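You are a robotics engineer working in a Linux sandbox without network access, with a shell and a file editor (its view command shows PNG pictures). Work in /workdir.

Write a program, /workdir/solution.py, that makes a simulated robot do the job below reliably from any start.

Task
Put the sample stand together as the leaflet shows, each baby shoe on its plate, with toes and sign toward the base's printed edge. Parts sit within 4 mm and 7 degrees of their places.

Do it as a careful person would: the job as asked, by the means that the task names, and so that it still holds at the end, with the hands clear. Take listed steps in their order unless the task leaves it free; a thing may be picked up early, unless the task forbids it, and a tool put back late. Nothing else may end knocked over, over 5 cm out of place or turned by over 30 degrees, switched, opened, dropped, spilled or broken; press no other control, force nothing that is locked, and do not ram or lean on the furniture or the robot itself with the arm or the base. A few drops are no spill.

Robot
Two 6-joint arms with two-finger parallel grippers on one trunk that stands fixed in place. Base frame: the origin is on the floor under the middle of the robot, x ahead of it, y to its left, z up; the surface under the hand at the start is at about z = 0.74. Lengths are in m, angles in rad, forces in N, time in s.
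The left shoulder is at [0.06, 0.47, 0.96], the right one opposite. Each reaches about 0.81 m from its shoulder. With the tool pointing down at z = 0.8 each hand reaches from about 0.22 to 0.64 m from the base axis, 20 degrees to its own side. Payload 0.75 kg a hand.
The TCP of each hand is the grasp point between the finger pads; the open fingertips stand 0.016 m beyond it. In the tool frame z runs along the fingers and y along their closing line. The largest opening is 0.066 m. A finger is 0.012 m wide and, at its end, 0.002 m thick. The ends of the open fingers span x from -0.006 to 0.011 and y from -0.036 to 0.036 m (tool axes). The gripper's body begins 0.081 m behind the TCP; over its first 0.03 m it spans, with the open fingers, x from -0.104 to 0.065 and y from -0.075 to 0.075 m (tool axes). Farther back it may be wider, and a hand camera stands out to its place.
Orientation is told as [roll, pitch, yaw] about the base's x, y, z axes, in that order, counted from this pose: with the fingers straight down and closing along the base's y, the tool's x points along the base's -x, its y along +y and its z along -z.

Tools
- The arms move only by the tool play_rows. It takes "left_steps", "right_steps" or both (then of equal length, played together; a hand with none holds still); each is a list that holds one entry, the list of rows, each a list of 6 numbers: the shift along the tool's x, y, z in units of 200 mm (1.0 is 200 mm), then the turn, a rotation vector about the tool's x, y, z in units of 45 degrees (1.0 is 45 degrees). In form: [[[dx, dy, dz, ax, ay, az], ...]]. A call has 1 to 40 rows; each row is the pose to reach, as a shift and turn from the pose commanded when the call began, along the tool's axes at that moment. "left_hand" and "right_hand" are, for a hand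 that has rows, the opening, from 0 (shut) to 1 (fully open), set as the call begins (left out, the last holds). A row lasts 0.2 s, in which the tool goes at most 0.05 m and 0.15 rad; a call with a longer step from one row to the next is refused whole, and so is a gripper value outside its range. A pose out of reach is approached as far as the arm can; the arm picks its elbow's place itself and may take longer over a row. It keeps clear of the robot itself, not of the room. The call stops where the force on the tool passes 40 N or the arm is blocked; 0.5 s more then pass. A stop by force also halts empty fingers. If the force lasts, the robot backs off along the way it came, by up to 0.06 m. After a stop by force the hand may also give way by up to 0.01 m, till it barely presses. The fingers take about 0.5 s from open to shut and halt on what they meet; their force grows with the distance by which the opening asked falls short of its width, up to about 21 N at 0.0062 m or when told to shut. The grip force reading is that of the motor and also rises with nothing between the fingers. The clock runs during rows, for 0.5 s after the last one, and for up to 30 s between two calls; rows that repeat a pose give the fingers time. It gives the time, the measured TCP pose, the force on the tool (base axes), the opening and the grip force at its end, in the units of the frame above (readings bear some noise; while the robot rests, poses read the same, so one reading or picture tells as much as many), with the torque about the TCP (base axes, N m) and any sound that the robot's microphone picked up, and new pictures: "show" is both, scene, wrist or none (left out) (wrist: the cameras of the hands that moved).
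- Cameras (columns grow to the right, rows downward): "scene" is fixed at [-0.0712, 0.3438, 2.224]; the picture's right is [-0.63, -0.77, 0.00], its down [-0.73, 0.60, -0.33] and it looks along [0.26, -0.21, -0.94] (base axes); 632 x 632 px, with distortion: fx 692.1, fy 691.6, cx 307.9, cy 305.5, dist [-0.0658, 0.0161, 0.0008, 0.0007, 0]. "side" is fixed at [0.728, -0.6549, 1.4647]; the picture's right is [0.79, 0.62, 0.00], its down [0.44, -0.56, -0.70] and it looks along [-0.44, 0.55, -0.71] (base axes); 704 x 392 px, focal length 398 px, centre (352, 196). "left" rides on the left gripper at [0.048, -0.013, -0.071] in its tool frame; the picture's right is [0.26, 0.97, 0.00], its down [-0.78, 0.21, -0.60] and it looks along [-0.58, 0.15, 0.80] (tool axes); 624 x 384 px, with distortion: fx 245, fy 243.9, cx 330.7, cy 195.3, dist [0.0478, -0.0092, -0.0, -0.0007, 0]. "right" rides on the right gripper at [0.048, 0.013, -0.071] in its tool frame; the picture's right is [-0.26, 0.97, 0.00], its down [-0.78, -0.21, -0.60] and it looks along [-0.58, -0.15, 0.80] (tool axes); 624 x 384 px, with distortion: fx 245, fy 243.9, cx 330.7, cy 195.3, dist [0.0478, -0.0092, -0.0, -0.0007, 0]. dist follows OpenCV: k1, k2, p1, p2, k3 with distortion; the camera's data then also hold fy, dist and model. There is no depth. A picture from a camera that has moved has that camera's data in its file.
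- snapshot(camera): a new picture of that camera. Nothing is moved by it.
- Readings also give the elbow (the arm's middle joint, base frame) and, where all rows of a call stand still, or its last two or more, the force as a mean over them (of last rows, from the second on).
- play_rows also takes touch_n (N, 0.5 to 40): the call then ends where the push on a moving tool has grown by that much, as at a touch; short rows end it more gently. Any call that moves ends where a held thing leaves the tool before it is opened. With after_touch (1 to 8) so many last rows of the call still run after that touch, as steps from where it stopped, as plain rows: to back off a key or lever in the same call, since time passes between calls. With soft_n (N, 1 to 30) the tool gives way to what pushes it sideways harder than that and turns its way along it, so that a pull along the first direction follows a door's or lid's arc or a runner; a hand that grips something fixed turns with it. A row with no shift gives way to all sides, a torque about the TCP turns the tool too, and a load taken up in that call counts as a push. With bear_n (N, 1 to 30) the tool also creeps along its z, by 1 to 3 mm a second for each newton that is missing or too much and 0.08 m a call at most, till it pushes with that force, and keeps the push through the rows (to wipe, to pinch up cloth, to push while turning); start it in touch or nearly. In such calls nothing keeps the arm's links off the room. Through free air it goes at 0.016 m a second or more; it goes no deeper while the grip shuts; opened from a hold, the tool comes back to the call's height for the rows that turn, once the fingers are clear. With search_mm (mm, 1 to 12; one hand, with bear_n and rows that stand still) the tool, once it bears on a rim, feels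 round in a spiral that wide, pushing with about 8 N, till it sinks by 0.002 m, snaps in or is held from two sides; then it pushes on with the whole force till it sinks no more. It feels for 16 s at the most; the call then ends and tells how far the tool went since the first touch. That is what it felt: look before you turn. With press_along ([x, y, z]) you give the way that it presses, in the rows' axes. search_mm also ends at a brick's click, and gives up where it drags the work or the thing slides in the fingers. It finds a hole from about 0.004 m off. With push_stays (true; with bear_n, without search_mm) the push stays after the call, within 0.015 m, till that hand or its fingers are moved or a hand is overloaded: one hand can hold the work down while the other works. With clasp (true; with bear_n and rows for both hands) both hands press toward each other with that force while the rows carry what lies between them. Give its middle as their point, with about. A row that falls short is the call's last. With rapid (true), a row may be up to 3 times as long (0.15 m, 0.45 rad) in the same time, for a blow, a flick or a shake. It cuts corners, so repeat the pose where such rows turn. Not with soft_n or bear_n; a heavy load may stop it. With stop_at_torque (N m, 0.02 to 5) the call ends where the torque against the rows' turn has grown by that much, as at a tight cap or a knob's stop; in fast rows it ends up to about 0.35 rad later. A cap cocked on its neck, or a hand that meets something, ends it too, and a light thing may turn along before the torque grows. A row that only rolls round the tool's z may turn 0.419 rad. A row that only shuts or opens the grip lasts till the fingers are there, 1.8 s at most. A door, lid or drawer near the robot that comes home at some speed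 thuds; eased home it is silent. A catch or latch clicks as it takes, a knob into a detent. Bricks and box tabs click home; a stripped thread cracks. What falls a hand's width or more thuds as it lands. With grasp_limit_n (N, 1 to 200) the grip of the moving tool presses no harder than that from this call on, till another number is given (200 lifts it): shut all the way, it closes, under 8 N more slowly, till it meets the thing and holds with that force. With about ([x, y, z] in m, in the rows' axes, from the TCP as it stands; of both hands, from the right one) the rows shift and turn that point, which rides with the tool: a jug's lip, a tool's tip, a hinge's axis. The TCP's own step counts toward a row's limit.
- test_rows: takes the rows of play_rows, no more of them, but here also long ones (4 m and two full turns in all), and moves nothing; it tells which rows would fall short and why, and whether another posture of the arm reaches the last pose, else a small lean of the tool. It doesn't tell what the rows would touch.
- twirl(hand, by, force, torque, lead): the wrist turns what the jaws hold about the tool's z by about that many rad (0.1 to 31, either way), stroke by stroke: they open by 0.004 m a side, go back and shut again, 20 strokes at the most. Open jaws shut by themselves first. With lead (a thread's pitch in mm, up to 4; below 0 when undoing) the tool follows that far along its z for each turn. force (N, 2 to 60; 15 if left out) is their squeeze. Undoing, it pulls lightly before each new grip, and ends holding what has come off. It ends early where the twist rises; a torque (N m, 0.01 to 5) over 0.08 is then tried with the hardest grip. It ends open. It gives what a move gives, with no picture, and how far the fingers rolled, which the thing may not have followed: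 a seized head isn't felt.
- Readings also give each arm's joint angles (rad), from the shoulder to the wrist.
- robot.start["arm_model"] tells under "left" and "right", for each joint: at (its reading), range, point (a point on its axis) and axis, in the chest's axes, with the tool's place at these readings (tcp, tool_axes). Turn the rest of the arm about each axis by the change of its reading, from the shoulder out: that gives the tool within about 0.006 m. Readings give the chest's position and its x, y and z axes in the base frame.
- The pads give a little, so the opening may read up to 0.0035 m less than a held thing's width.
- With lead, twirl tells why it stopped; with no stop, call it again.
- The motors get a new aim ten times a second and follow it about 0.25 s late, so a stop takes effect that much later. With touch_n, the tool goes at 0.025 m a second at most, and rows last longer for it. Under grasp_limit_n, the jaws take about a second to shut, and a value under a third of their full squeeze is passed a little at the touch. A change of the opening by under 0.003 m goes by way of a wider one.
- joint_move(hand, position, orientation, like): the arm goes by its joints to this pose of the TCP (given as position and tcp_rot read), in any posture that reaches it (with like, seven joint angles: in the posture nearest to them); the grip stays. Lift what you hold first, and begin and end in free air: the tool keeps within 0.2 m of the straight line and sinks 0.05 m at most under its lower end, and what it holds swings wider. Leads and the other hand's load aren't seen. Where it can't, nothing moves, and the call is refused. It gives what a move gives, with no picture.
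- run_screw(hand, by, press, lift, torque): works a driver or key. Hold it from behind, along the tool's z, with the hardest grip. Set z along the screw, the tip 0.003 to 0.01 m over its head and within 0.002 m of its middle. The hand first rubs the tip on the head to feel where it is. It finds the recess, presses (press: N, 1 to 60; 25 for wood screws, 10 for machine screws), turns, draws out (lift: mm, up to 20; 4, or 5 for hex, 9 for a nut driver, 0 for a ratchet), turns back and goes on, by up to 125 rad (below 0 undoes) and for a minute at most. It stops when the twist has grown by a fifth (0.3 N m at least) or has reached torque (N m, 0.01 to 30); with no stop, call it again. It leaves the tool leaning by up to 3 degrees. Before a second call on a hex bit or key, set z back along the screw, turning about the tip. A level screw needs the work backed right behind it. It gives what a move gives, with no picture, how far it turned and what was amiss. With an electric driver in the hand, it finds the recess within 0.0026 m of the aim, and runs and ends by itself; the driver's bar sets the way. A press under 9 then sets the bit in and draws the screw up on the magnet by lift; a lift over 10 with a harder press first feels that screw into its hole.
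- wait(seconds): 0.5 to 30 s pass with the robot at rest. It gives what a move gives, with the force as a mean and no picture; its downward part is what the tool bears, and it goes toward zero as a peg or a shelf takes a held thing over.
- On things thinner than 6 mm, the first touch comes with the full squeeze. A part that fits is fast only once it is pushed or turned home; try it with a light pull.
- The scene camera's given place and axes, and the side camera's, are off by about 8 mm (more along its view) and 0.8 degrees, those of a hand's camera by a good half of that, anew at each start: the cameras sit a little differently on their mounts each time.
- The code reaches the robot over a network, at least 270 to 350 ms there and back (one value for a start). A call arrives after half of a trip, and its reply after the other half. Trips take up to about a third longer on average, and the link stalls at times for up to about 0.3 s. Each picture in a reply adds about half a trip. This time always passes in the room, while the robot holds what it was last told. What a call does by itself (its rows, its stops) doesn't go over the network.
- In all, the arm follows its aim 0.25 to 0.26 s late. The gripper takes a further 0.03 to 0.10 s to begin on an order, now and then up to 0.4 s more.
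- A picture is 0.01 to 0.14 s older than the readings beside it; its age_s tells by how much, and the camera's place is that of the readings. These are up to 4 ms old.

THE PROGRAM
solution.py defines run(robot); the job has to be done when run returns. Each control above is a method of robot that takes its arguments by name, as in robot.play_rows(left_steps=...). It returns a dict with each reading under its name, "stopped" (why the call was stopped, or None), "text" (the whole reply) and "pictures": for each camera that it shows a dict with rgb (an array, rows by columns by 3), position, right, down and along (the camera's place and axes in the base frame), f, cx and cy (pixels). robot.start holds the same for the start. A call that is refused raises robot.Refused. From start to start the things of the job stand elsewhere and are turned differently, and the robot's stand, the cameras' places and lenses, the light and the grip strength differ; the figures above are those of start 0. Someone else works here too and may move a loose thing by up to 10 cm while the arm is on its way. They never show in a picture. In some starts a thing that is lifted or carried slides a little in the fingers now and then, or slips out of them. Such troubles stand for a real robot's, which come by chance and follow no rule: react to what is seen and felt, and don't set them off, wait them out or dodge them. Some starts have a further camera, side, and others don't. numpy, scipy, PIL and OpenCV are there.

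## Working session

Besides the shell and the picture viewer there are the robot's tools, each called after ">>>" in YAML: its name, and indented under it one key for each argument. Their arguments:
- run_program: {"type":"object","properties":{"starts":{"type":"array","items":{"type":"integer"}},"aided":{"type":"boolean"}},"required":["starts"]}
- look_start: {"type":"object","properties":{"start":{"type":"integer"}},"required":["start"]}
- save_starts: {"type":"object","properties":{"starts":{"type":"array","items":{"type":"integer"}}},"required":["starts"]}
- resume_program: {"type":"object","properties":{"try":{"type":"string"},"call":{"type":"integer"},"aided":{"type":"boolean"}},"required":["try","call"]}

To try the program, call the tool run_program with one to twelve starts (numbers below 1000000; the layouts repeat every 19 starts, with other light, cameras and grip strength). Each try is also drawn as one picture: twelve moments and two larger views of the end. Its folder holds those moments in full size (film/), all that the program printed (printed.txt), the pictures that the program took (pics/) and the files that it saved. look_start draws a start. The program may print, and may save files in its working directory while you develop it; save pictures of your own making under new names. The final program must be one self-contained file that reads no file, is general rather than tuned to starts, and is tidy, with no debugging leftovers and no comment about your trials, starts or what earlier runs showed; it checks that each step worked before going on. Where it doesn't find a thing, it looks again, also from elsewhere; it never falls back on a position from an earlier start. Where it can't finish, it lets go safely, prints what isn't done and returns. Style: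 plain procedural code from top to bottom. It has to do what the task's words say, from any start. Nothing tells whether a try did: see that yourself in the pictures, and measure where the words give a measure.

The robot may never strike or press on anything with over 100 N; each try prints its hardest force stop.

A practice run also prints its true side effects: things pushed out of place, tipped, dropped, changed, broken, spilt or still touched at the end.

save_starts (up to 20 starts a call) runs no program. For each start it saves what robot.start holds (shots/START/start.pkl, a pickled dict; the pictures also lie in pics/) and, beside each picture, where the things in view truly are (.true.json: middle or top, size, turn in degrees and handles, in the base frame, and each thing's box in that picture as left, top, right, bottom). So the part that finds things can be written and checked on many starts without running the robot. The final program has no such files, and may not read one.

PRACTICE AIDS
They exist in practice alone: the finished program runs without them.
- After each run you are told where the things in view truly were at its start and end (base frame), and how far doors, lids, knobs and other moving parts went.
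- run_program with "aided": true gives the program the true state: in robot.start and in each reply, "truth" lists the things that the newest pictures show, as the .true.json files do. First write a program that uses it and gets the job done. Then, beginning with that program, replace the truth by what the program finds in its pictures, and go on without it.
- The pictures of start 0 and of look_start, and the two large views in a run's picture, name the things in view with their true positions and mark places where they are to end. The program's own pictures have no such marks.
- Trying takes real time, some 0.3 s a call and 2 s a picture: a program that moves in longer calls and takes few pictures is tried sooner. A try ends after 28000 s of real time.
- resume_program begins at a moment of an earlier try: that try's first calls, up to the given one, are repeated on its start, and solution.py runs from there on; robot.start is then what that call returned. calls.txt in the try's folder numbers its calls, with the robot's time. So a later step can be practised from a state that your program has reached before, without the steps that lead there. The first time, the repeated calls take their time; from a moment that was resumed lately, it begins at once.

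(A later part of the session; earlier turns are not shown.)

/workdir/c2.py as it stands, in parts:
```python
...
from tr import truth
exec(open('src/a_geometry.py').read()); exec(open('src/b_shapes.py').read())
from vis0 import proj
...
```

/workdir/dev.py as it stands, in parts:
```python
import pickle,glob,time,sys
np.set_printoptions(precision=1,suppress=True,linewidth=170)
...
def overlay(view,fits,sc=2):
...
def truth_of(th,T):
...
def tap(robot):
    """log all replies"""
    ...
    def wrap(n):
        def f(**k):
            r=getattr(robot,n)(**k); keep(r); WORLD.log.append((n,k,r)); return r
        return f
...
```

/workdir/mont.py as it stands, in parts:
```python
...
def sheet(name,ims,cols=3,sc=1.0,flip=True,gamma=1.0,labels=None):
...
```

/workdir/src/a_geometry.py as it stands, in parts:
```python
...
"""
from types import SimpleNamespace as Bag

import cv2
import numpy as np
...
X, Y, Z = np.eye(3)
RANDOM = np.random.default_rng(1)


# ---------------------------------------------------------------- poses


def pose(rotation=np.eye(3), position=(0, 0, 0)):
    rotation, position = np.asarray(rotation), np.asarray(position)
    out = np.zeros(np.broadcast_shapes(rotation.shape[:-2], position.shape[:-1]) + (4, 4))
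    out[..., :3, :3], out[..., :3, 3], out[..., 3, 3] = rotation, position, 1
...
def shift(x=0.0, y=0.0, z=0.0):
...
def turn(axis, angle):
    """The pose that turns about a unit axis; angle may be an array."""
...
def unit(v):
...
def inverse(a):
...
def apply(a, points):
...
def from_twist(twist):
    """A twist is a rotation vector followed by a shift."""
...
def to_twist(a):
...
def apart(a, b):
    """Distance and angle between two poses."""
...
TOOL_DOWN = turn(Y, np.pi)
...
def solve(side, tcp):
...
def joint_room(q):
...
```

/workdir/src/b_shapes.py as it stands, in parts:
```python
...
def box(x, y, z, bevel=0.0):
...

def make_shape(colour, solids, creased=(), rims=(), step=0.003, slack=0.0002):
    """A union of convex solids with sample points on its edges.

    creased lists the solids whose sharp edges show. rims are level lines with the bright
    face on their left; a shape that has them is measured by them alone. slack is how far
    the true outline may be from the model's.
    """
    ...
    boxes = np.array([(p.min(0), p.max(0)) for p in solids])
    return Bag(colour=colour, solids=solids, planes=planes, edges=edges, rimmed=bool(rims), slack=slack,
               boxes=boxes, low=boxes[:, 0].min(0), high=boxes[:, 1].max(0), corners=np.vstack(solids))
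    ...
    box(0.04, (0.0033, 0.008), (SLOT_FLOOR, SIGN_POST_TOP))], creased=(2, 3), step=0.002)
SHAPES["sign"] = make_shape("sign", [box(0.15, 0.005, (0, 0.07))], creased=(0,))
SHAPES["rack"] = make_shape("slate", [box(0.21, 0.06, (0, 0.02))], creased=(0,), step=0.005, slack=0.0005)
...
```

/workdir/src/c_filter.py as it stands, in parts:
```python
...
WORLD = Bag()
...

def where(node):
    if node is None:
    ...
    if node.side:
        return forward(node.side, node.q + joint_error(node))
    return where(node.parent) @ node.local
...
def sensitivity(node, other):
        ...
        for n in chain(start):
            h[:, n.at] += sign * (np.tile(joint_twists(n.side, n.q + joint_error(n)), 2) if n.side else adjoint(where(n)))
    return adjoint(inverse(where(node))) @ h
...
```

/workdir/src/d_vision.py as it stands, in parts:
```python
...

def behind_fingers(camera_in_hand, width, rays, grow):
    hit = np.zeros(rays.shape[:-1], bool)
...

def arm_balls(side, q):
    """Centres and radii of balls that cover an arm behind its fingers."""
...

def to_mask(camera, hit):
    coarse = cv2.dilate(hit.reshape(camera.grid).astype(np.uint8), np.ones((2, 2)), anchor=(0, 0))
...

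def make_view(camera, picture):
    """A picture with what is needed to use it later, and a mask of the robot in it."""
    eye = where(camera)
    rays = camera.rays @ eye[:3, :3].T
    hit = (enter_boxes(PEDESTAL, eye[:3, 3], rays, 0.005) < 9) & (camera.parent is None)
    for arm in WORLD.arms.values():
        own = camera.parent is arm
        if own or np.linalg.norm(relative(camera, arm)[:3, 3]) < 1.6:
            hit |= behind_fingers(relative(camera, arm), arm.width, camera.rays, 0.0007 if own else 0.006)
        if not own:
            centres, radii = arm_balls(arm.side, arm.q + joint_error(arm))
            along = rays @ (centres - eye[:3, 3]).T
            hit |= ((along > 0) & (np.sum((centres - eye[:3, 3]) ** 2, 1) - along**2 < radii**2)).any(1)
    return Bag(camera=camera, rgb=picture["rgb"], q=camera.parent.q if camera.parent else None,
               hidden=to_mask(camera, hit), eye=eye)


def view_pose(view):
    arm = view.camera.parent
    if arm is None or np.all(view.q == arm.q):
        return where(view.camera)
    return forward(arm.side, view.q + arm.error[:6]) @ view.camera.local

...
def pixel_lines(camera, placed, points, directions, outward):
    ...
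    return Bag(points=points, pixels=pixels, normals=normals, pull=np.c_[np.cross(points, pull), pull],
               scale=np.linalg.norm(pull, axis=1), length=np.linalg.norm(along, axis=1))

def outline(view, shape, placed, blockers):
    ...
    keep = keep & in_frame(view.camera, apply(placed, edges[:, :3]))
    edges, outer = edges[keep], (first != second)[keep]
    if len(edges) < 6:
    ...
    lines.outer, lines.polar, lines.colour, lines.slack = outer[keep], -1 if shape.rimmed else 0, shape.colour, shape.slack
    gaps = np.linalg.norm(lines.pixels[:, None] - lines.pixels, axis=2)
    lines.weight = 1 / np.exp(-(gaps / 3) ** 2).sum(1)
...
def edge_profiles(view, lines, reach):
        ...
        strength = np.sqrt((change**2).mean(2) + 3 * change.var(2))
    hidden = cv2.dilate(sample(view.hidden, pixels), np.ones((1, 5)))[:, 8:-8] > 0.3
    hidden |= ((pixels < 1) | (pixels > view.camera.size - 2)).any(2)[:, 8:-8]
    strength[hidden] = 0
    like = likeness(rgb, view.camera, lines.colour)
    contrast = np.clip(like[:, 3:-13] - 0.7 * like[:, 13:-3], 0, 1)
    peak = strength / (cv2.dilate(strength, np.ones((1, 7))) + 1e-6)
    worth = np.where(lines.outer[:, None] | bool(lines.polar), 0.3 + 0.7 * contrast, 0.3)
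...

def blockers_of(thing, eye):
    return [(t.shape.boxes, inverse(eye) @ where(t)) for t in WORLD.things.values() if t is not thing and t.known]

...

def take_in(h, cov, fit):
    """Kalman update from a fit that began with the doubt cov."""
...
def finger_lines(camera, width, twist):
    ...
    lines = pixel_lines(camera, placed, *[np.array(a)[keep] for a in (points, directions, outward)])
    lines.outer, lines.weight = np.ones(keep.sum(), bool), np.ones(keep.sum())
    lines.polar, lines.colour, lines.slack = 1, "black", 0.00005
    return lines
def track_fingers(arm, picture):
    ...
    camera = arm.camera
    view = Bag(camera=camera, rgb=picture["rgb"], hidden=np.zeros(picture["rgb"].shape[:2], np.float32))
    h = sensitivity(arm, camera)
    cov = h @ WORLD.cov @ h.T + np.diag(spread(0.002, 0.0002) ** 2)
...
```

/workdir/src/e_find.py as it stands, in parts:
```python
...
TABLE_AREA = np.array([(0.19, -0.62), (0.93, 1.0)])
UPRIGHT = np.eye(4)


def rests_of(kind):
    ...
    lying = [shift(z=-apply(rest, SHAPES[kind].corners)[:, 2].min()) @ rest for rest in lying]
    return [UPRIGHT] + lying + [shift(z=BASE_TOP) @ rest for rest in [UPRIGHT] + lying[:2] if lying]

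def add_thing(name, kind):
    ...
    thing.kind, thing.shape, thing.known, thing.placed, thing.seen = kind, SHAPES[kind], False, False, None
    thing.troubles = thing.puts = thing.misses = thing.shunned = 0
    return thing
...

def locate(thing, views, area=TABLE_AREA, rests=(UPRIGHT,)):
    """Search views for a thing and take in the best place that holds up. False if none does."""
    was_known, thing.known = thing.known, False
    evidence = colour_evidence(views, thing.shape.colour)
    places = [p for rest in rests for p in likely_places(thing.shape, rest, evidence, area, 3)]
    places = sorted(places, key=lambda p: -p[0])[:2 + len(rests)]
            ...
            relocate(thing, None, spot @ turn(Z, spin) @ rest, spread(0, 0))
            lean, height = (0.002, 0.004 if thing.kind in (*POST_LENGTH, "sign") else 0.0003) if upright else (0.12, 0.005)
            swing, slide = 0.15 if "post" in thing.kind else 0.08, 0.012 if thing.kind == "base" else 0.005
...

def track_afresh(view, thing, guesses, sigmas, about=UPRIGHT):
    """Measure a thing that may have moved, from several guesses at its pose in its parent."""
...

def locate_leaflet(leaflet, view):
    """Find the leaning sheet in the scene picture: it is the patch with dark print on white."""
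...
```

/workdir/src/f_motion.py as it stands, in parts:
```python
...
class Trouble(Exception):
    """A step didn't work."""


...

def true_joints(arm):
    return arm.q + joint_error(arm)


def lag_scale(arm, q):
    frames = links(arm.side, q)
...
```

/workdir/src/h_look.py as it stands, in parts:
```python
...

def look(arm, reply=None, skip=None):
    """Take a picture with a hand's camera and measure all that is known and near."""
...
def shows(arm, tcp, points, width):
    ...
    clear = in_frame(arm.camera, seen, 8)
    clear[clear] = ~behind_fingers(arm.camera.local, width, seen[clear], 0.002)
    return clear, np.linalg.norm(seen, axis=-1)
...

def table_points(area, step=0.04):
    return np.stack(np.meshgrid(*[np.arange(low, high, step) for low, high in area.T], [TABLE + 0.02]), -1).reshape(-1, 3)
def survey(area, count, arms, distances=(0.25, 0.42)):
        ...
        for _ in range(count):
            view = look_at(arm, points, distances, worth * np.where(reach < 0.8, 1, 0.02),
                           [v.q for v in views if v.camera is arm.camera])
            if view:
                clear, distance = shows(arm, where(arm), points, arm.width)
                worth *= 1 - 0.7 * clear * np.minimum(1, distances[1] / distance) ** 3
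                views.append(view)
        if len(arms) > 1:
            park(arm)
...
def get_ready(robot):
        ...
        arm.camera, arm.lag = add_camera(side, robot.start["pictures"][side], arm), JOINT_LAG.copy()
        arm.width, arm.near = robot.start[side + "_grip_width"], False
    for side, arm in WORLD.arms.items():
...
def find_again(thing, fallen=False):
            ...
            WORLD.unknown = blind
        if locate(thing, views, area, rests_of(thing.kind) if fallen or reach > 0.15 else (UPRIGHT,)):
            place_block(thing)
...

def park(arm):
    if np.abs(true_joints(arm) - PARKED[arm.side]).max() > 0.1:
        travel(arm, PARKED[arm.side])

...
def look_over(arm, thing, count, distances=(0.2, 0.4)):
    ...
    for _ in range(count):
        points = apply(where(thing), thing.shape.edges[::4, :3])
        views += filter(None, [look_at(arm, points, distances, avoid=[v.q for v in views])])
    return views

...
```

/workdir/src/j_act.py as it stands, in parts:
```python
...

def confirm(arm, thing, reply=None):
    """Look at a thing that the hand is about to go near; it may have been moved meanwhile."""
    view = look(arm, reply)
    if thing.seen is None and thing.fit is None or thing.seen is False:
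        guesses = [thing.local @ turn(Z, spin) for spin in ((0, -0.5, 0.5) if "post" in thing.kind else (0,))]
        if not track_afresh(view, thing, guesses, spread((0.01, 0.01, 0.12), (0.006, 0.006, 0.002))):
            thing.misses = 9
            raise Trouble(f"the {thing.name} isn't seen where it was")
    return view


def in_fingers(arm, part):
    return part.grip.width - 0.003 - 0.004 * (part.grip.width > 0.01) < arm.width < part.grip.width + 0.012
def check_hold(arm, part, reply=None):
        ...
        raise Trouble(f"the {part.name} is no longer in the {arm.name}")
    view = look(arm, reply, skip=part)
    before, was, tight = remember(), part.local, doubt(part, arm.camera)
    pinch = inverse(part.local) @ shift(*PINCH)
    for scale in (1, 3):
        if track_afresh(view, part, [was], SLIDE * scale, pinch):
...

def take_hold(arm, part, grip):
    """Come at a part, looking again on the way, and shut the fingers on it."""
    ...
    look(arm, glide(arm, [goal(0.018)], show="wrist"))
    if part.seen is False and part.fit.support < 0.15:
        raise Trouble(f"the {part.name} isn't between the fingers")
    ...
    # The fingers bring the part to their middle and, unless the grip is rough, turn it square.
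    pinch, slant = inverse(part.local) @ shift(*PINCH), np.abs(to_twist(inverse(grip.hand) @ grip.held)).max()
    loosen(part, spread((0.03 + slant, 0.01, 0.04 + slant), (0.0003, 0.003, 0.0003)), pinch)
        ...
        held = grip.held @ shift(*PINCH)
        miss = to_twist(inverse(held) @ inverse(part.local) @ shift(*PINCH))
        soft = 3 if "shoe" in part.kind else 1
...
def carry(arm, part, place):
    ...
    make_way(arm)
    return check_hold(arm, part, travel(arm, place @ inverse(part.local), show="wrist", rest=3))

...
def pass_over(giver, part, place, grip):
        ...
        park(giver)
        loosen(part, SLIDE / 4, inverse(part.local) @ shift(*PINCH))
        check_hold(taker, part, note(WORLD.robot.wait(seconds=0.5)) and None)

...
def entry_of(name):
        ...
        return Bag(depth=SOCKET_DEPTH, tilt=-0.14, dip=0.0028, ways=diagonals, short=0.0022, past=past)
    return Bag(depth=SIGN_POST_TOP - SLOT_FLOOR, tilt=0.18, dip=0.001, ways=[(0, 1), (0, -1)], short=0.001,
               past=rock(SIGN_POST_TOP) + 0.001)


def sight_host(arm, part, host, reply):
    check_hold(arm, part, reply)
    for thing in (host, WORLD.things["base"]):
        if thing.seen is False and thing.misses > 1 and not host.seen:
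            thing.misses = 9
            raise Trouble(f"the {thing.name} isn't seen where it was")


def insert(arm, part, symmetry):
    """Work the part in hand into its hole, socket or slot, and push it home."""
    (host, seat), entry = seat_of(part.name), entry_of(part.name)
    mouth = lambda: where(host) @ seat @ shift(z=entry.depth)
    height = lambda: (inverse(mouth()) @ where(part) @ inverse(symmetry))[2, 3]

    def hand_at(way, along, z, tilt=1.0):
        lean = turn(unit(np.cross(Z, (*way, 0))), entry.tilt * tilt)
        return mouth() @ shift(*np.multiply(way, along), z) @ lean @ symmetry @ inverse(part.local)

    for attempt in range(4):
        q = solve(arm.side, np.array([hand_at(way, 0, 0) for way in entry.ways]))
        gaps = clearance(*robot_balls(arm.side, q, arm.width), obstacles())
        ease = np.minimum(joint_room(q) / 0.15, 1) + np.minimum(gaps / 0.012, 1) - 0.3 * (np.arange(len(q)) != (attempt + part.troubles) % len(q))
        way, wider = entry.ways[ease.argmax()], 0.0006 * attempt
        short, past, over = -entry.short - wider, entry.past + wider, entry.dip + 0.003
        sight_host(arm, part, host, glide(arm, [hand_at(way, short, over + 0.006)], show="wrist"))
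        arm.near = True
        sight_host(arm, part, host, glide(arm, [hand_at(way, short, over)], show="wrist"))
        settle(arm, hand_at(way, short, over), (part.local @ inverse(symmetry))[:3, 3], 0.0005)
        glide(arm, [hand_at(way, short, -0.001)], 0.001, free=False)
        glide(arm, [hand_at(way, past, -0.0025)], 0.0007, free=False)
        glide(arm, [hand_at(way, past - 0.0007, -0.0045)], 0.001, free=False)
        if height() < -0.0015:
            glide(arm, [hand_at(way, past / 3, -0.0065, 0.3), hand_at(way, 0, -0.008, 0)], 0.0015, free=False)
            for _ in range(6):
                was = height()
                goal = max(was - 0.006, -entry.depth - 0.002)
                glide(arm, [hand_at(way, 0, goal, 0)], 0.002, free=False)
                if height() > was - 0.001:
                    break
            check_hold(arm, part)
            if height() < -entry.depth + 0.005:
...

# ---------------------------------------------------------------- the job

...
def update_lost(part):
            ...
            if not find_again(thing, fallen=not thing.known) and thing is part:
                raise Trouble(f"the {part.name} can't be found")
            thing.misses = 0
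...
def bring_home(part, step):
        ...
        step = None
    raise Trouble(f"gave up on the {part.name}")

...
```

View /workdir/v/a.png

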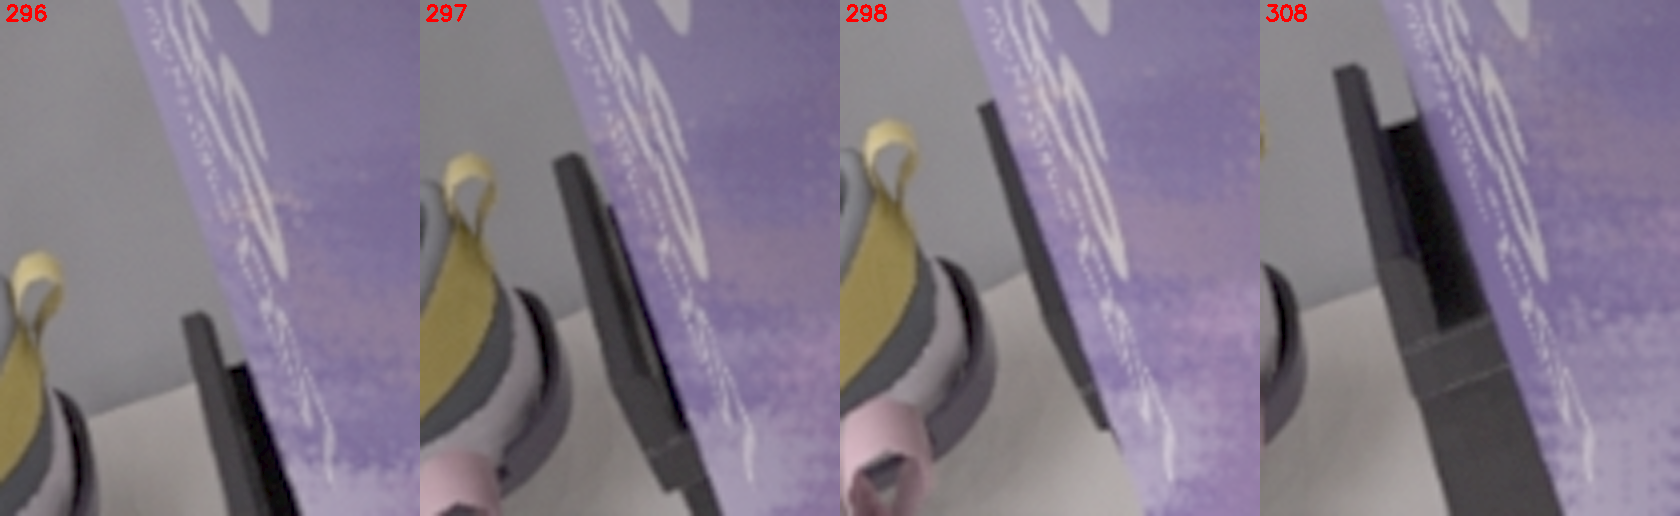

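```bash
cd /workdir; cp -r src src_v1; python3 - <<'E'
import re
def sub(f,a,b,n=1):
    s=open(f).read(); assert s.count(a)>=1,(f,a); open(f,'w').write(s.replace(a,b) if n==0 else s.replace(a,b,n))
f='src/d_vision.py'
s=open(f).read()
i=s.index('def behind_fingers'); j=s.index('def arm_balls')
s=s[:i]+'''def enter_things(blockers, eye, rays):
    """How far along each ray the first of these shapes begins; they are given with their frames."""
    depth = np.full(len(rays), np.inf)
    for shape, frame in blockers:
        start, ways = apply(inverse(frame), eye[None])[0], rays @ frame[:3, :3]
        near = np.flatnonzero(enter_boxes(shape.boxes, start, ways, 0.002) < 9)
        for planes in shape.planes if len(near) else ():
            depth[near] = np.minimum(depth[near], enter_solid(planes, start, ways[near], 0.0008 + shape.slack))
    return depth


def enter_fingers(camera_in_hand, width, rays, grow):
    frames = [shift(y=-width / 2) @ np.diag([1, side, 1, 1]) @ camera_in_hand for side in (1, -1)]
    return np.min([enter_solid(planes, frame[:3, 3], rays @ frame[:3, :3].T, grow)
                   for frame in frames for planes in FINGER.planes], 0)


def enter_balls(centres, radii, eye, rays):
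    along = rays @ (centres - eye).T
    inside = radii**2 - np.sum((centres - eye) ** 2, 1) + along**2
    return np.where((along > 0) & (inside > 0), along - np.sqrt(np.abs(inside)), np.inf).min(-1)


'''+s[j:]
i=s.index('def to_mask'); j=s.index('def view_pose')
s=s[:i]+'''def make_view(camera, picture):
    """A picture with what is needed to use it later: where the robot shows in it, and how far away."""
    eye = where(camera)
    rays = camera.rays @ eye[:3, :3].T
    depth = np.full(len(rays), 9.0) if camera.parent else np.minimum(enter_boxes(PEDESTAL, eye[:3, 3], rays, 0.005), 9)
    for arm in WORLD.arms.values():
        own = camera.parent is arm
        depth = np.minimum(depth, enter_fingers(relative(camera, arm), arm.width, camera.rays, 0.0007 if own else 0.004))
        if not own:
            depth = np.minimum(depth, enter_balls(*arm_balls(arm.side, true_joints(arm)), eye[:3, 3], rays))
    depth = depth.reshape(camera.grid).astype(np.float32)
    hidden = cv2.dilate((depth < 9).astype(np.float32), np.ones((2, 2)), anchor=(0, 0))
    return Bag(camera=camera, rgb=picture["rgb"], q=camera.parent.q if camera.parent else None, eye=eye,
               hidden=cv2.resize(hidden, None, fx=COARSE, fy=COARSE), depth=cv2.erode(depth, np.ones((5, 5))))


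def covered(view, pixels, distance):
    """From 0 to 1: whether the robot hides what lies at these pixels, so far from the camera."""
    return sample(view.hidden, pixels) * (sample(view.depth, (pixels - (COARSE - 1) / 2) / COARSE) < distance)


'''+s[j:]
i=s.index('    edges, outer = edges[keep]'); j=s.index('    gaps = np.linalg.norm(lines.pixels[:, None]')
s=s[:i]+'''    edges, first, second = edges[keep], first[keep], second[keep]
    if len(edges) < 6:
        return None
    points, rays = edges[:, :3], edges[:, :3] - eye
    outward = unit(np.cross(edges[:, 3:6], rays))
    printed = first & (edges[:, 6:9] @ shape.face > 0.9) | second & (edges[:, 9:12] @ shape.face > 0.9)
    side = edges[:, 6:9] if shape.rimmed else edges[:, 6:9] + edges[:, 9:12] - printed[:, None] * shape.face
    outward *= np.where(np.sum((np.cross(Z, np.cross(outward, Z)) if shape.rimmed else outward) * side, 1) < 0, -1, 1)[:, None]
    keep = covered(view, project(view.camera, apply(placed, points))[None], np.linalg.norm(rays, axis=1))[0] < 0.01
    keep &= np.abs(np.sum(unit(rays) * edges[:, 3:6], 1)) < 0.96
    outer = first != second
    if not shape.rimmed:
        enter = np.min([enter_solid(p, eye, rays + outward * 0.0004 * outer[:, None]) for p in shape.planes], 0)
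        keep &= np.where(edges[:, 12] > 0, enter > 0.995, enter > 9)
        outer = outer & (enter > 9) | printed
    keep[keep] = enter_things(blockers, 0 * Z, apply(placed, points[keep])) > 1
    if keep.sum() < 6:
        return None
    lines = pixel_lines(view.camera, placed, points[keep], edges[keep, 3:6], outward[keep])
    lines.outer, lines.polar, lines.colour, lines.slack = outer[keep], -1 if shape.rimmed else 0, shape.colour, shape.slack
    lines.plain = ~printed[keep] & shape.face.any()
'''+s[j:]
open(f,'w').write(s)
sub(f,'''               scale=np.linalg.norm(pull, axis=1), length=np.linalg.norm(along, axis=1))''','''               scale=np.linalg.norm(pull, axis=1), distance=np.linalg.norm(apply(placed, points), axis=1))''')
sub(f,'cv2.dilate(sample(view.hidden, pixels), np.ones((1, 5)))','cv2.dilate(covered(view, pixels, lines.distance[:, None]), np.ones((1, 5)))')
sub(f,'''    like = likeness(rgb, view.camera, lines.colour)
''','''    like = likeness(rgb, view.camera, lines.colour)
    like[lines.plain] = likeness(rgb[lines.plain], view.camera, "card")
''')
sub(f,'''           "wood":''','''           "card": ((-0.02, 0.03), (-0.03, 0.03), (-0.5, 0.5)),
           "wood":''')
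sub(f,'[(t.shape.boxes, inverse(eye) @ where(t))','[(t.shape, inverse(eye) @ where(t))')
sub(f,'''    lines.outer, lines.weight = np.ones(keep.sum(), bool), np.ones(keep.sum())
''','''    lines.outer, lines.plain, lines.weight = keep[keep], ~keep[keep], np.ones(keep.sum())
''')
sub(f,'''    view = Bag(camera=camera, rgb=picture["rgb"], hidden=np.zeros(picture["rgb"].shape[:2], np.float32))
''','''    view = Bag(camera=camera, rgb=picture["rgb"], hidden=np.zeros((2, 2), np.float32), depth=np.zeros((2, 2), np.float32))
''')
f='src/b_shapes.py'
sub(f,'step=0.003, slack=0.0002):','face=(0, 0, 0), step=0.003, slack=0.0002):')
sub(f,'''    face on their left; a shape that has them is measured by them alone. slack is how far
    the true outline may be from the model's.''','''    face on their left; a shape that has them is measured by them alone. face is the normal
    of the one face that has the colour, if the others are plain card. slack is how far the
    true outline may be from the model's.''')
sub(f,'rimmed=bool(rims), slack=slack,','rimmed=bool(rims), face=np.array(face), slack=slack,')
sub(f,'[box(0.15, 0.005, (0, 0.07))], creased=(0,))','[box(0.15, 0.005, (0, 0.07))], creased=(0,), face=-Y, step=0.002)')
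# true_joints moves to the filter
sub('src/f_motion.py','''def true_joints(arm):
    return arm.q + joint_error(arm)


''','')
sub('src/c_filter.py','''def where(node):''','''def true_joints(arm):
    return arm.q + joint_error(arm)


def where(node):''')
sub('src/c_filter.py','node.q + joint_error(node)','true_joints(node)')
sub('src/c_filter.py','n.q + joint_error(n)','true_joints(n)')
f='src/e_find.py'
sub(f,'''    return [UPRIGHT] + lying +''','''    return [shift(z=STANDS_AT.get(kind, 0))] + lying +''')
sub(f,'''UPRIGHT = np.eye(4)
''','''UPRIGHT = np.eye(4)
STANDS_AT = {"sign": 0.006}
''')
sub(f,'def locate(thing, views, area=TABLE_AREA, rests=(UPRIGHT,)):','def locate(thing, views, area=TABLE_AREA, fallen=False):')
sub(f,'''    evidence = colour_evidence(views, thing.shape.colour)
''','''    evidence, rests = colour_evidence(views, thing.shape.colour), rests_of(thing.kind)[:None if fallen else 1]
''')
sub(f,'0.004 if thing.kind in (*POST_LENGTH, "sign") else 0.0003)','0.004 if thing.kind in POST_LENGTH else 0.0003)')
sub('src/h_look.py','rests_of(thing.kind) if fallen or reach > 0.15 else (UPRIGHT,))','fallen or reach > 0.15)')
sub('src/h_look.py','clear[clear] = ~behind_fingers(arm.camera.local, width, seen[clear], 0.002)','clear[clear] = enter_fingers(arm.camera.local, width, seen[clear], 0.002) > 1')
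E
grep -n "length\b" src/d_vision.py src/e_find.py | head; grep -n "fit_shape\|behind_fingers\|to_mask" src/*.py
```

```text
src/d_vision.py:292:def fit_shape(view, shape, placed, cov, blockers):
src/d_vision.py:309:    fit = fit_shape(view, thing.shape, placed, cov, blockers_of(thing, where(camera)))
```

```bash
cd /workdir; python3 - <<'E'
def sub(f,a,b,n=1):
    s=open(f).read(); assert s.count(a)>=1,(f,a); open(f,'w').write(s.replace(a,b) if n==0 else s.replace(a,b,n))
def block(f,a,b,new):
    s=open(f).read(); i=s.index(a); j=s.index(b,i+1) if b else len(s); open(f,'w').write(s[:i]+new+s[j:])
f='src/d_vision.py'
block(f,'def blockers_of','def take_in','''def blockers_of(*left_out):
    return [(t.shape, where(t)) for t in WORLD.things.values() if t.known and t not in left_out]


''')
sub(f,'''    fit = fit_shape(view, thing.shape, placed, cov, blockers_of(thing, where(camera)))
    thing.fit = fit
''','''    blockers = [(shape, inverse(where(camera)) @ frame) for shape, frame in blockers_of(thing)]
    fit = thing.fit = fit_lines(view, lambda twist: outline(view, thing.shape, placed @ from_twist(twist), blockers), cov)
''')
sub('src/a_geometry.py','''from types import SimpleNamespace as Bag

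import cv2''','import cv2')
sub('src/a_geometry.py','''RANDOM = np.random.default_rng(1)
''','''RANDOM = np.random.default_rng(1)


class Bag:
    """A record of named values."""

    def __init__(self, **values):
        vars(self).update(values)
''')
f='src/e_find.py'
block(f,'def track_afresh','def locate_leaflet','''def track_all(views, thing):
    """Measure a thing in the views just taken, and note whether it is there. Gives how well it fits."""
    verdicts, support = [], 0
    for view in views:
        if np.linalg.norm(middle(thing) - where(view.camera)[:3, 3]) < (0.6 if thing.kind == "base" else 0.42):
            verdicts.append(track(view, thing))
            support += thing.fit.support if verdicts[-1] else 0
    thing.sightings = verdicts.count(True)
    thing.seen = True if thing.sightings else False if False in verdicts else None
    return support


def track_afresh(views, thing, guesses, sigmas, about=UPRIGHT):
    """Measure a thing that may have moved, from several guesses at its pose in its parent."""
    before, best = remember(), (0, None)
    for guess in guesses:
        thing.local = guess
        loosen(thing, sigmas, about)
        support = track_all(views, thing)
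        if support > best[0]:
            best = support, remember(), thing.fit, thing.sightings
        recall(before)
    if best[1]:
        recall(best[1])
        thing.fit, thing.sightings, thing.seen, thing.misses = *best[2:], True, 0
    return bool(best[1])


''')
sub(f,'thing.troubles = thing.puts = thing.misses = thing.shunned = 0','thing.troubles = thing.puts = thing.misses = thing.shunned = thing.sightings = 0')
f='src/h_look.py'
block(f,'def look(','def table_points','''def take_view(arm, reply=None):
    return make_view(arm.camera, (reply or WORLD.robot.snapshot(camera=arm.side))["pictures"][arm.side])


def look(arm, reply=None, skip=None):
    """Take a picture with a hand's camera, and the other's if that watches; measure all that is near."""
    views = ([take_view(other_arm(arm))] if arm.watched else []) + [take_view(arm, reply)]
    eye = where(arm.camera)[:3, 3]
    for thing in sorted(WORLD.things.values(), key=lambda t: np.linalg.norm(middle(t) - eye) - (t.kind == "base")):
        thing.seen = None
        if thing.known and thing is not skip and thing.kind != "block":
            track_all(views, thing)
            thing.misses = 0 if thing.seen else thing.misses + (thing.seen is False)
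            if thing.kind == "base" and thing.sightings == len(views) == 1:
                balance_white(views[0], thing)
    return views


def shows(arm, tcp, points, width):
    """For hand poses and points in the room: whether the camera would see them, and from how far."""
    seen = apply(inverse(tcp @ arm.camera.local), points)
    clear = in_frame(arm.camera, seen, 8)
    clear[clear] = enter_fingers(arm.camera.local, width, seen[clear], 0.002) > 1
    return clear, np.linalg.norm(seen, axis=-1)


def unblocked(arm, tcp, points, subjects):
    """Whether neither the other arm nor a thing hides these points, which lie on the subjects."""
    eye, other = (tcp @ arm.camera.local)[:3, 3], other_arm(arm)
    rays = points - eye
    behind = enter_balls(*robot_balls(other.side, true_joints(other), other.width), eye, unit(rays))
    return (behind > np.linalg.norm(rays, axis=1)) & (enter_things(blockers_of(*subjects), eye, rays) > 1)


def choose_viewpoint(arm, points, distances, worth, subjects, judge):
    """A posture from which the camera sees as many of the points as it can; None if there is none.

    judge gives a factor for each posture and its line of sight.
    """
    count = 3000
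    worth = np.broadcast_to(worth, len(points)) / np.broadcast_to(worth, len(points)).sum()
    targets = points[RANDOM.choice(len(points), count, p=worth)]
    tcp = turn(Z, RANDOM.uniform(-np.pi, np.pi, count)) @ turn(Y, RANDOM.normal(0.1, 0.5, count))
    tcp = tcp @ turn(X, RANDOM.normal(0, 0.3, count)) @ TOOL_DOWN
    sight = (tcp @ arm.camera.local)[:, :3, :3] @ unit(np.array([0, -0.35, 1]))
    tcp[:, :3, 3] = targets - sight * RANDOM.uniform(*distances, (count, 1)) - tcp[:, :3, :3] @ arm.camera.local[:3, 3]
    q = solve(arm.side, tcp)
    keep = np.flatnonzero((joint_room(q) > 0.1) & (sight[:, 2] < -0.3))[:250]
    if len(keep):
        keep = keep[free_room(arm, q[keep], arm.width, obstacles()) > 0.035]
    if not len(keep):
        return None
    q, tcp = q[keep], tcp[keep]
    clear, distance = shows(arm, tcp, points, arm.width)
    value = clear * worth * np.minimum(1, distances[1] / distance) ** 3
    value *= ((1 - 0.04 * np.abs(q - true_joints(arm)).max(1)) * judge(q, sight[keep]))[:, None]
    best = np.argsort(-value.sum(1))[:40]
    value = np.array([value[k] @ unblocked(arm, tcp[k], points, subjects) for k in best])
    return q[best[value.argmax()]] if value.max() > 0 else None


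def look_at(arm, points, distances, earlier, worth=1.0, subjects=()):
    """Look at points from another side than in the earlier views. Gives the new views."""
    postures = np.reshape([view.q for view in earlier if view.camera is arm.camera], (-1, 1, 6))
    novelty = lambda q, sight: np.prod(1 - 0.6 * np.exp(-np.sum((q - postures) ** 2, -1) / 0.8), 0)
    q = choose_viewpoint(arm, points, distances, worth, subjects, novelty)
    return [] if q is None else look(arm, travel(arm, q, show="wrist", rest=3))


def edge_points(thing, count=60):
    return apply(where(thing), thing.shape.edges[::len(thing.shape.edges) // count + 1, :3])


def watch(arm, part, seated, mate):
    """Bring the other hand's camera to where it sees a held part and its mate, across the fingers."""
    watcher, hand = other_arm(arm), seated @ inverse(part.local)
    ahead, radii = robot_balls(arm.side, solve(arm.side, np.array([hand, hand @ shift(z=-0.1)])), OPENING, load_of(arm))

    def judge(q, sight):
        balls = robot_balls(watcher.side, q, watcher.width)
        gaps = np.min([ball_gaps(*balls, centres, radii) for centres in ahead], 0)
        return (gaps > 0.055) * (0.3 + np.abs(sight @ hand[:3, 1]))

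    groups = [apply(seated @ inverse(where(part)), edge_points(part)), edge_points(mate, 120)]
    worth = [np.exp(-np.linalg.norm(points - seated[:3, 3], axis=1) / 0.06) for points in groups]
    worth = np.concatenate([share / share.sum() for share in worth])
    q = choose_viewpoint(watcher, np.vstack(groups), (0.17, 0.26), worth, (part, mate), judge)
    if q is None:
        q = choose_viewpoint(watcher, np.vstack(groups), (0.26, 0.38), worth, (part, mate), judge)
    if q is not None and plan_travel(watcher, q, watcher.width) is not None:
        travel(watcher, q, rest=3)
        arm.watched = True


''')
sub(f,'''            view = look_at(arm, points, distances, worth * np.where(reach < 0.8, 1, 0.02),
                           [v.q for v in views if v.camera is arm.camera])
            if view:
                clear, distance = shows(arm, where(arm), points, arm.width)
                worth *= 1 - 0.7 * clear * np.minimum(1, distances[1] / distance) ** 3
                views.append(view)
''','''            views += look_at(arm, points, distances, views, worth * np.where(reach < 0.8, 1, 0.02))
            clear, distance = shows(arm, where(arm), points, arm.width)
            worth *= 1 - 0.7 * clear * np.minimum(1, distances[1] / distance) ** 3
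''')
sub(f,'arm.width, arm.near = robot.start[side + "_grip_width"], False','arm.width, arm.near, arm.watched = robot.start[side + "_grip_width"], False, False')
sub(f,'''def park(arm):
''','''def park(arm):
    arm.watched = other_arm(arm).watched = False
''')
sub(f,'''        points = apply(where(thing), thing.shape.edges[::4, :3])
        views += filter(None, [look_at(arm, points, distances, avoid=[v.q for v in views])])
''','''        views += look_at(arm, edge_points(thing), distances, views, subjects=(thing,))
''')
f='src/j_act.py'
block(f,'def confirm','def in_fingers','''def confirm(arm, thing, reply=None):
    """Look at a thing that the hand is about to go near; it may have been moved meanwhile."""
    views = look(arm, reply)
    if not thing.seen:
        guesses = [thing.local @ turn(Z, spin) for spin in ((0, -0.5, 0.5) if "post" in thing.kind else (0,))]
        if not track_afresh(views, thing, guesses, spread((0.01, 0.01, 0.12), (0.006, 0.006, 0.002))):
            thing.misses = 9
            raise Trouble(f"the {thing.name} isn't seen where it was")


''')
block(f,'    view = look(arm, reply, skip=part)','def take_hold','''    views = look(arm, reply, skip=part)
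    before, was, tight = remember(), relative(part, arm.camera), doubt(part, arm.camera)
    for scale in (1, 3):
        if track_afresh(views, part, [part.local], SLIDE * scale, pinch_in(part)):
            moved = to_twist(inverse(was) @ relative(part, arm.camera))
            noise = tight + 2 * doubt(part, arm.camera) + 1e-8 * np.eye(6)
            if part.sightings > 1 or moved @ np.linalg.solve(noise, moved) > 14:
                return
            break
    recall(before)
    track_all(views, part)


''')
sub(f,'''def in_fingers''','''def pinch_in(part):
    """The pose, in a held part, of the spot between the finger pads."""
    return inverse(part.local) @ shift(*PINCH)


def in_fingers''')
sub(f,'pinch, slant = inverse(part.local) @ shift(*PINCH), np','pinch, slant = pinch_in(part), np')
sub(f,'to_twist(inverse(held) @ inverse(part.local) @ shift(*PINCH))','to_twist(inverse(held) @ pinch)')
sub(f,'            pinch = inverse(part.local) @ shift(*PINCH)\n','            pinch = pinch_in(part)\n')
sub(f,'''        loosen(part, SLIDE / 4, inverse(part.local) @ shift(*PINCH))
        check_hold(taker, part, note(WORLD.robot.wait(seconds=0.5)) and None)''','''        loosen(part, SLIDE / 4, pinch_in(part))
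        check_hold(taker, part)''')
sub(f,'''    return check_hold(arm, part, travel(''','''    check_hold(arm, part, travel(''')
sub(f,'''    if part.seen is False and part.fit.support < 0.15:''','''    if part.seen is False and part.fit and part.fit.support < 0.15:''')
E
sed -n 1,25p src/a_geometry.py
```

```text
"""Put the sample stand together: posts, sign post, plates, baby shoes and sign.

One Kalman filter holds the errors of the arms and the cameras and the pose of every
thing. Things are found by their colour and measured by fitting their outlines to the
pictures. Each part is picked, passed on if one hand can't do it all, lined up under the
hand's camera, set in gently and checked.
"""
import cv2
import numpy as np
from scipy.sparse.csgraph import dijkstra
from scipy.spatial import ConvexHull
from scipy.spatial.transform import Rotation

TABLE = 0.74
SIDES = ("left", "right")
X, Y, Z = np.eye(3)
RANDOM = np.random.default_rng(1)


class Bag:
    """A record of named values."""

    def __init__(self, **values):
        vars(self).update(values)
```

```bash
cd /workdir; cat > ed.py <<'E'
def sub(f,a,b,n=1):
    f='/workdir/'+f; s=open(f).read(); assert s.count(a)>=1,(f,a); open(f,'w').write(s.replace(a,b) if n==0 else s.replace(a,b,n))
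def block(f,a,b,new):
    f='/workdir/'+f; s=open(f).read(); i=s.index(a); j=s.index(b,i+1) if b else len(s); open(f,'w').write(s[:i]+new+s[j:])
E
python3 - <<'E'
from ed import *
f='src/j_act.py'
sub(f,'''tilt=0.18, dip=0.001, ways=[(0, 1), (0, -1)], short=0.001,
               past=rock(SIGN_POST_TOP) + 0.001)''','''tilt=0.2, dip=0.001, ways=[(0, 1), (0, -1)], short=0.0015,
               past=rock(SIGN_POST_TOP) + 0.001)''')
block(f,'def sight_host','# ---------------------------------------------------------------- the job','''def sight_host(arm, part, host, reply):
    check_hold(arm, part, reply)
    for thing in (host, WORLD.things["base"]):
        if thing.seen is False and thing.misses > 1 and not host.seen:
            thing.misses = 9
            raise Trouble(f"the {thing.name} isn't seen where it was")


def nearest_symmetry(part):
    host, seat = seat_of(part.name)
    return min(symmetries(part.kind), key=lambda symmetry: apart(seat @ symmetry, relative(part, host))[1])


def offset_from_seat(part):
    """The twist from the nearest of a part's proper poses to its pose, in the axes of its seat."""
    host, seat = seat_of(part.name)
    return to_twist(inverse(seat) @ relative(part, host) @ inverse(nearest_symmetry(part)))


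def is_seated(part):
    """What sits in a hole or socket can't be off sideways, so there the pictures get more leeway."""
    off = offset_from_seat(part)
    sideways = 0.003 if part.name in SHOE_PLATES or part.name == "sign" else 0.006
    return np.hypot(*off[3:5]) < sideways and abs(off[5]) < 0.0035 and np.linalg.norm(off[:3]) < 0.1


def take_as_upright(part):
    """A post rights itself in its hole, and the plate with it; both may stay turned a little."""
    base, seat = seat_of(part.name)
    spin = turn(Z, np.clip(offset_from_seat(part)[2], -0.09, 0.09) * (part.kind not in POST_LENGTH))
    relocate(part, base, seat @ spin @ nearest_symmetry(part), spread((0.005, 0.005, 0.02), 0.0003))


def went_in(arm, part, host):
    """Whether the part in hand is down in its seat, and the sign not beside a post that has given way."""
    if part.kind == "sign":
        loosen(host, spread(0.02, 0.0002))
    check_hold(arm, part)
    off = offset_from_seat(part)
    if part.kind == "sign":
        take_as_upright(host)
    return off[5] < 0.005 and (part.kind != "sign" or np.abs(off[3:5]).max() < 0.0028)


def insert(arm, part, symmetry):
    """Work the part in hand into its hole, socket or slot, and push it home."""
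    (host, seat), entry = seat_of(part.name), entry_of(part.name)
    mouth = lambda: where(host) @ seat @ shift(z=entry.depth)
    height = lambda: (inverse(mouth()) @ where(part) @ inverse(symmetry))[2, 3]

    def hand_at(way, along, z, tilt=1.0):
        lean = turn(unit(np.cross(Z, (*way, 0))), entry.tilt * tilt)
        return mouth() @ shift(*np.multiply(way, along), z) @ lean @ symmetry @ inverse(part.local)

    for attempt in range(4):
        if not arm.watched and (attempt or part.troubles or part.kind == "sign"):
            watch(arm, part, mouth() @ symmetry, WORLD.things.get(PLATE_POSTS.get(part.name), host))
            sight_host(arm, part, host, None)
        q = solve(arm.side, np.array([hand_at(way, 0, 0) for way in entry.ways]))
        gaps = clearance(*robot_balls(arm.side, q, arm.width), obstacles())
        ease = np.minimum(joint_room(q) / 0.15, 1) + np.minimum(gaps / 0.012, 1)
        ease[(attempt + part.troubles) % len(q)] += 0.3
        way, wider = entry.ways[ease.argmax()], 0.0005 * attempt
        short, past, over = -entry.short - wider, entry.past + wider, entry.dip + 0.003
        sight_host(arm, part, host, glide(arm, [hand_at(way, short, over + 0.006)], show="wrist"))
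        arm.near = True
        sight_host(arm, part, host, glide(arm, [hand_at(way, short, over)], show="wrist"))
        settle(arm, hand_at(way, short, over), (part.local @ inverse(symmetry))[:3, 3], 0.0005)
        glide(arm, [hand_at(way, short, -0.0015)], 0.001, free=False)
        glide(arm, [hand_at(way, past, -0.003)], 0.0007, free=False)
        glide(arm, [hand_at(way, past - 0.0007, -0.0045)], 0.001, free=False)
        if height() < -0.0015:
            glide(arm, [hand_at(way, past / 3, -0.0065, 0.3), hand_at(way, 0, -0.008, 0)], 0.0015, free=False)
            for _ in range(6):
                was = height()
                glide(arm, [hand_at(way, 0, max(was - 0.006, -entry.depth - 0.002), 0)], 0.002, free=False)
                if height() > was - 0.001:
                    break
            if went_in(arm, part, host):
                return
        glide(arm, [shift(z=over + 0.004 - height()) @ where(arm)], 0.003)
    raise Trouble(f"the {part.name} doesn't go in")


def lower_shoe(arm, shoe):
    """Set the shoe down on its plate, again if it is seen to have come down off its spot."""
    plate, seat = seat_of(shoe.name)
    hand_at = lambda z: where(plate) @ seat @ shift(z=z) @ inverse(shoe.local)
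    watch(arm, shoe, where(plate) @ seat, plate)
    sight_host(arm, shoe, plate, None)
    sight_host(arm, shoe, plate, glide(arm, [hand_at(0.025)], show="wrist"))
    arm.near = True
    for _ in range(3):
        sight_host(arm, shoe, plate, glide(arm, [hand_at(0.01)], 0.005, show="wrist"))
        settle(arm, hand_at(0.009), shoe.local[:3, 3], 0.0006)
        check_hold(arm, shoe, glide(arm, [hand_at(-0.0012)], 0.0015, free=False, show="wrist"))
        off = offset_from_seat(shoe)
        if np.hypot(*off[3:5]) < 0.0016 and off[5] < 0.0025:
            break


def set_in(arm, part, index):
    """Carry a part to its seat, set it in, let go and check."""
    (host, seat), symmetry = seat_of(part.name), symmetries(part.kind)[index]
    carry(arm, part, shift(z=HOVER) @ where(host) @ seat @ symmetry)
    if part.name in SHOE_PLATES:
        lower_shoe(arm, part)
    else:
        insert(arm, part, symmetry)
    look(arm, let_go(arm, part, host))
    if not part.seen:
        look_over(arm, part, 1, (0.12, 0.22))
    if not part.seen:
        confirm(arm, part)
    part.placed = is_seated(part)
    if not part.placed:
        raise Trouble(f"the {part.name} isn't in its place")
    if host.kind == "base":
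        take_as_upright(part)


''')
sub(f,'''                raise Trouble(f"the {part.name} can't be found")''','''                raise Defeat(f"the {part.name} can't be found")''')
sub(f,'''    raise Trouble(f"gave up on the {part.name}")''','''    raise Defeat(f"the {part.name} won't come to its place")''')
sub('src/f_motion.py','''    """A step didn't work."""
''','''    """A step didn't work, and may be tried again."""


class Defeat(Exception):
    """The job can't be finished."""
''')
E
cat > trace.py <<'E'
import sys,traceback,functools
_run=run; LOG=open('trace.txt','w')
def say(*a): print(*a,file=LOG,flush=True)
_print=print
def print(*a,**k):
    _print(*a,**k)
    if 'file' not in k: say('!!',*a)
def last_truth():
    T={}
    for n,k,r in WORLD.log[-3:] or []:
        for name in {t['name'] for t in r.get('truth',[])}: T[name]=[t for t in r['truth'] if t['name']==name]
    return [t for v in T.values() for t in v]
def err(t):
    e=truth_of(t,last_truth()) if t.known else None
    if not e: return '-'
    b=WORLD.things['base']; eb=truth_of(b,[x for n,k,r in WORLD.log[::-1] for x in r.get('truth',[]) if x['name']=='stand base'][:1]) if b.known and t is not b else None
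    d=e[0]-(eb[0] if eb else 0)
    return '('+','.join(f'{v:.0f}' for v in d)+f')y{e[1]:.0f}t{e[2]["tilt"]}'
def brief(v):
    if isinstance(v,Bag): return getattr(v,'name',None) or ('grip '+gdesc(v) if hasattr(v,'held') else getattr(v,'what','.'))
    if isinstance(v,np.ndarray) and v.shape==(4,4): return str(v[:3,3]*1e3)
    return '' if isinstance(v,(dict,list,np.ndarray)) else str(v)
def gdesc(g):
    H=g.held; p=apply(H,PINCH[None])[0]; return f"({p[0]*1e3:.0f},{p[1]*1e3:.0f},{p[2]*1e3:.0f})p{np.degrees(np.arctan2(-H[2,0],-H[2,2])):.0f}s{g.slant:.1f}"
def traced(n):
    f=globals()[n]
    def g(*a,**k):
        say(f'#{len(WORLD.log)}',n,*[brief(v) for v in a])
        for v in a[::-1]:
            if isinstance(v,Bag) and hasattr(v,'kind') and n!='find_again': WORLD.focus=v
        if n in('find_again','recover'): dump(n)
        r=f(*a,**k)
        if n=='set_in': say('   seated',SEAT[0])
        if n=='watch': say('   watched',a[0].watched)
        if n=='find_again': say('   found',r,f'{a[0].support:.2f}',err(a[0]))
        return r
    globals()[n]=g
for n in('pick','put','pass_over','set_in','find_again','recover','watch'): traced(n)
SEAT=[0]; _is=is_seated
def is_seated(p):
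    SEAT[0]=offset_from_seat(p)*U; return _is(p)
def dump(tag):
    flat=lambda n:{k:(('@',v.name) if isinstance(v,Bag) and hasattr(v,'at') else vars(v) if k=='grip' else v) for k,v in vars(n).items() if k not in('shape','fit','rays')}
    pickle.dump(dict(nodes=[flat(n) for n in WORLD.nodes],cov=WORLD.cov,unknown=WORLD.unknown,spots=getattr(WORLD,'table_spots',None)),open(f'st/{len(WORLD.log):03d}{tag}.pkl','wb'))
os.makedirs('st',exist_ok=True)
FITS={}; _track=track
def track(view,thing):
    r=_track(view,thing)
    if r is not None: FITS[view.camera.name,thing.name]=(r,thing.fit)
    else: FITS.pop((view.camera.name,thing.name),None)
    return r
def after_look(views,tag):
    t=getattr(WORLD,'focus',None)
    if t is None: return
    o=f'  #{len(WORLD.log)} {tag} w{views[-1].camera.parent.width*1e3:.1f}'
    fs=lambda x:','.join((lambda r:'-' if not r else f'{"T" if r[0] else "F"}{r[1].support*100:.0f}/{r[1].surprise:.0f}')(FITS.get((v.camera.name,x.name))) for v in views)
    for x in [t]+([seat_of(t.name)[0]] if t.name in sum(ALL,[]) and (holder_of(t) or t.parent) else []): o+=f" | {x.name[:6]} {fs(x)} {err(x)}"
    o+=''.join(f' [{x.name} {fs(x)}]' for x in WORLD.things.values() if x.seen is False and x is not t)
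    say(o)
    for v,s in zip(views[::-1],('','w')):
        cv2.imwrite(f'o{len(WORLD.log):03d}{s}.jpg',overlay(v,[f[1] for (c,n),f in FITS.items() if c==v.camera.name])[::-1,::-1,::-1])
ALL=[list(s) for s in STEPS]
_look,_hold,_glide,_find=look,check_hold,glide,find_everything
def look(arm,reply=None,skip=None):
    FITS.clear(); dump('look'); v=_look(arm,reply,skip); WORLD.last_views=v
    if skip is None: after_look(v,'look')
    return v
def check_hold(arm,part,reply=None):
    was=part.local; _hold(arm,part,reply); m=to_twist(inverse(was)@part.local)*U
    after_look(WORLD.last_views,'hold'+(f' MOVED{m}' if np.abs(m).max()>1.5 else ''))
def glide(arm,goals,*a,**k):
    r=_glide(arm,goals,*a,**k); t=getattr(WORLD,'focus',None)
    if k.get('free') is False and t and holder_of(t): say(f'    #{len(WORLD.log)} at',offset_from_seat(t)*U,'miss',(goals[-1][:3,3]-where(arm)[:3,3])*1e3)
    return r
def find_everything():
    try: _find()
    finally:
        o=''
        for th in WORLD.things.values():
            e=truth_of(th,WORLD.truth.values()) if th.known else None
            o+=f"{th.name} "+(f"{getattr(th,'support',0):.2f} " if th.known else 'MISSING ')+(f"{np.linalg.norm(e[0]):.0f}/{e[1]:.0f}; " if e else '; ')
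        say(f'#{len(WORLD.log)} FOUND',o)
def run(robot):
    t0=time.time(); robot=tap(robot)
    try: _run(robot)
    except Exception: say('!!',traceback.format_exc()); _print(traceback.format_exc()[-400:])
    finally:
        say('real',round(time.time()-t0),'cpu',round(time.process_time()),'MB',resource.getrusage(resource.RUSAGE_SELF).ru_maxrss//1024); pickle.dump((robot.start,WORLD.log),open('log.pkl','wb'))
E
python3 - <<'E'
from ed import *
sub('dev.py','import pickle,glob,time,sys','import pickle,glob,time,sys,os,resource')
sub('dev.py','''keep(r); WORLD.log.append((n,k,r)); return r''','''keep(r)
            WORLD.log.append((n,k,{**r,'pictures':{c:{**p,'rgb':None} for c,p in r.get('pictures',{}).items()}}))
            for c,p in r.get('pictures',{}).items(): cv2.imwrite(f'st/{len(WORLD.log):03d}{c}.png',p['rgb'][...,::-1])
            return r''')
E
cat > solution.py <<'E'
import glob,os
os.environ['OMP_NUM_THREADS']=os.environ['OPENBLAS_NUM_THREADS']='1'
for f in sorted(glob.glob('/workdir/src/[a-z]_*.py')): exec(compile(open(f).read(),f,'exec'))
cv2.setNumThreads(1)
exec(open('/workdir/dev.py').read())
exec(open('/workdir/trace.py').read())
STEPS=[["sign post"],["sign"]]
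E
cat > ov.py <<'E'
import sys,cv2,numpy as np,glob
from mont import sheet
r,s=sys.argv[1].split('/'); run=f'/workdir/runs/{int(r):03d}_start{s}'; ns=sys.argv[2:]
ims=[cv2.imread(f'{run}/o{n.zfill(4 if n[-1]=="w" else 3)}.jpg')[...,::-1] for n in ns]
sheet('a',ims,cols=2 if len(ns)>1 else 1,sc=0.62 if len(ns)>1 else 1,flip=False,labels=ns)
E
cd /tmp && mkdir -p tt && cd tt && python3 -c "exec(open('/workdir/solution.py').read()); print(len(SHAPES['sign'].edges))"
```

```text
448
```

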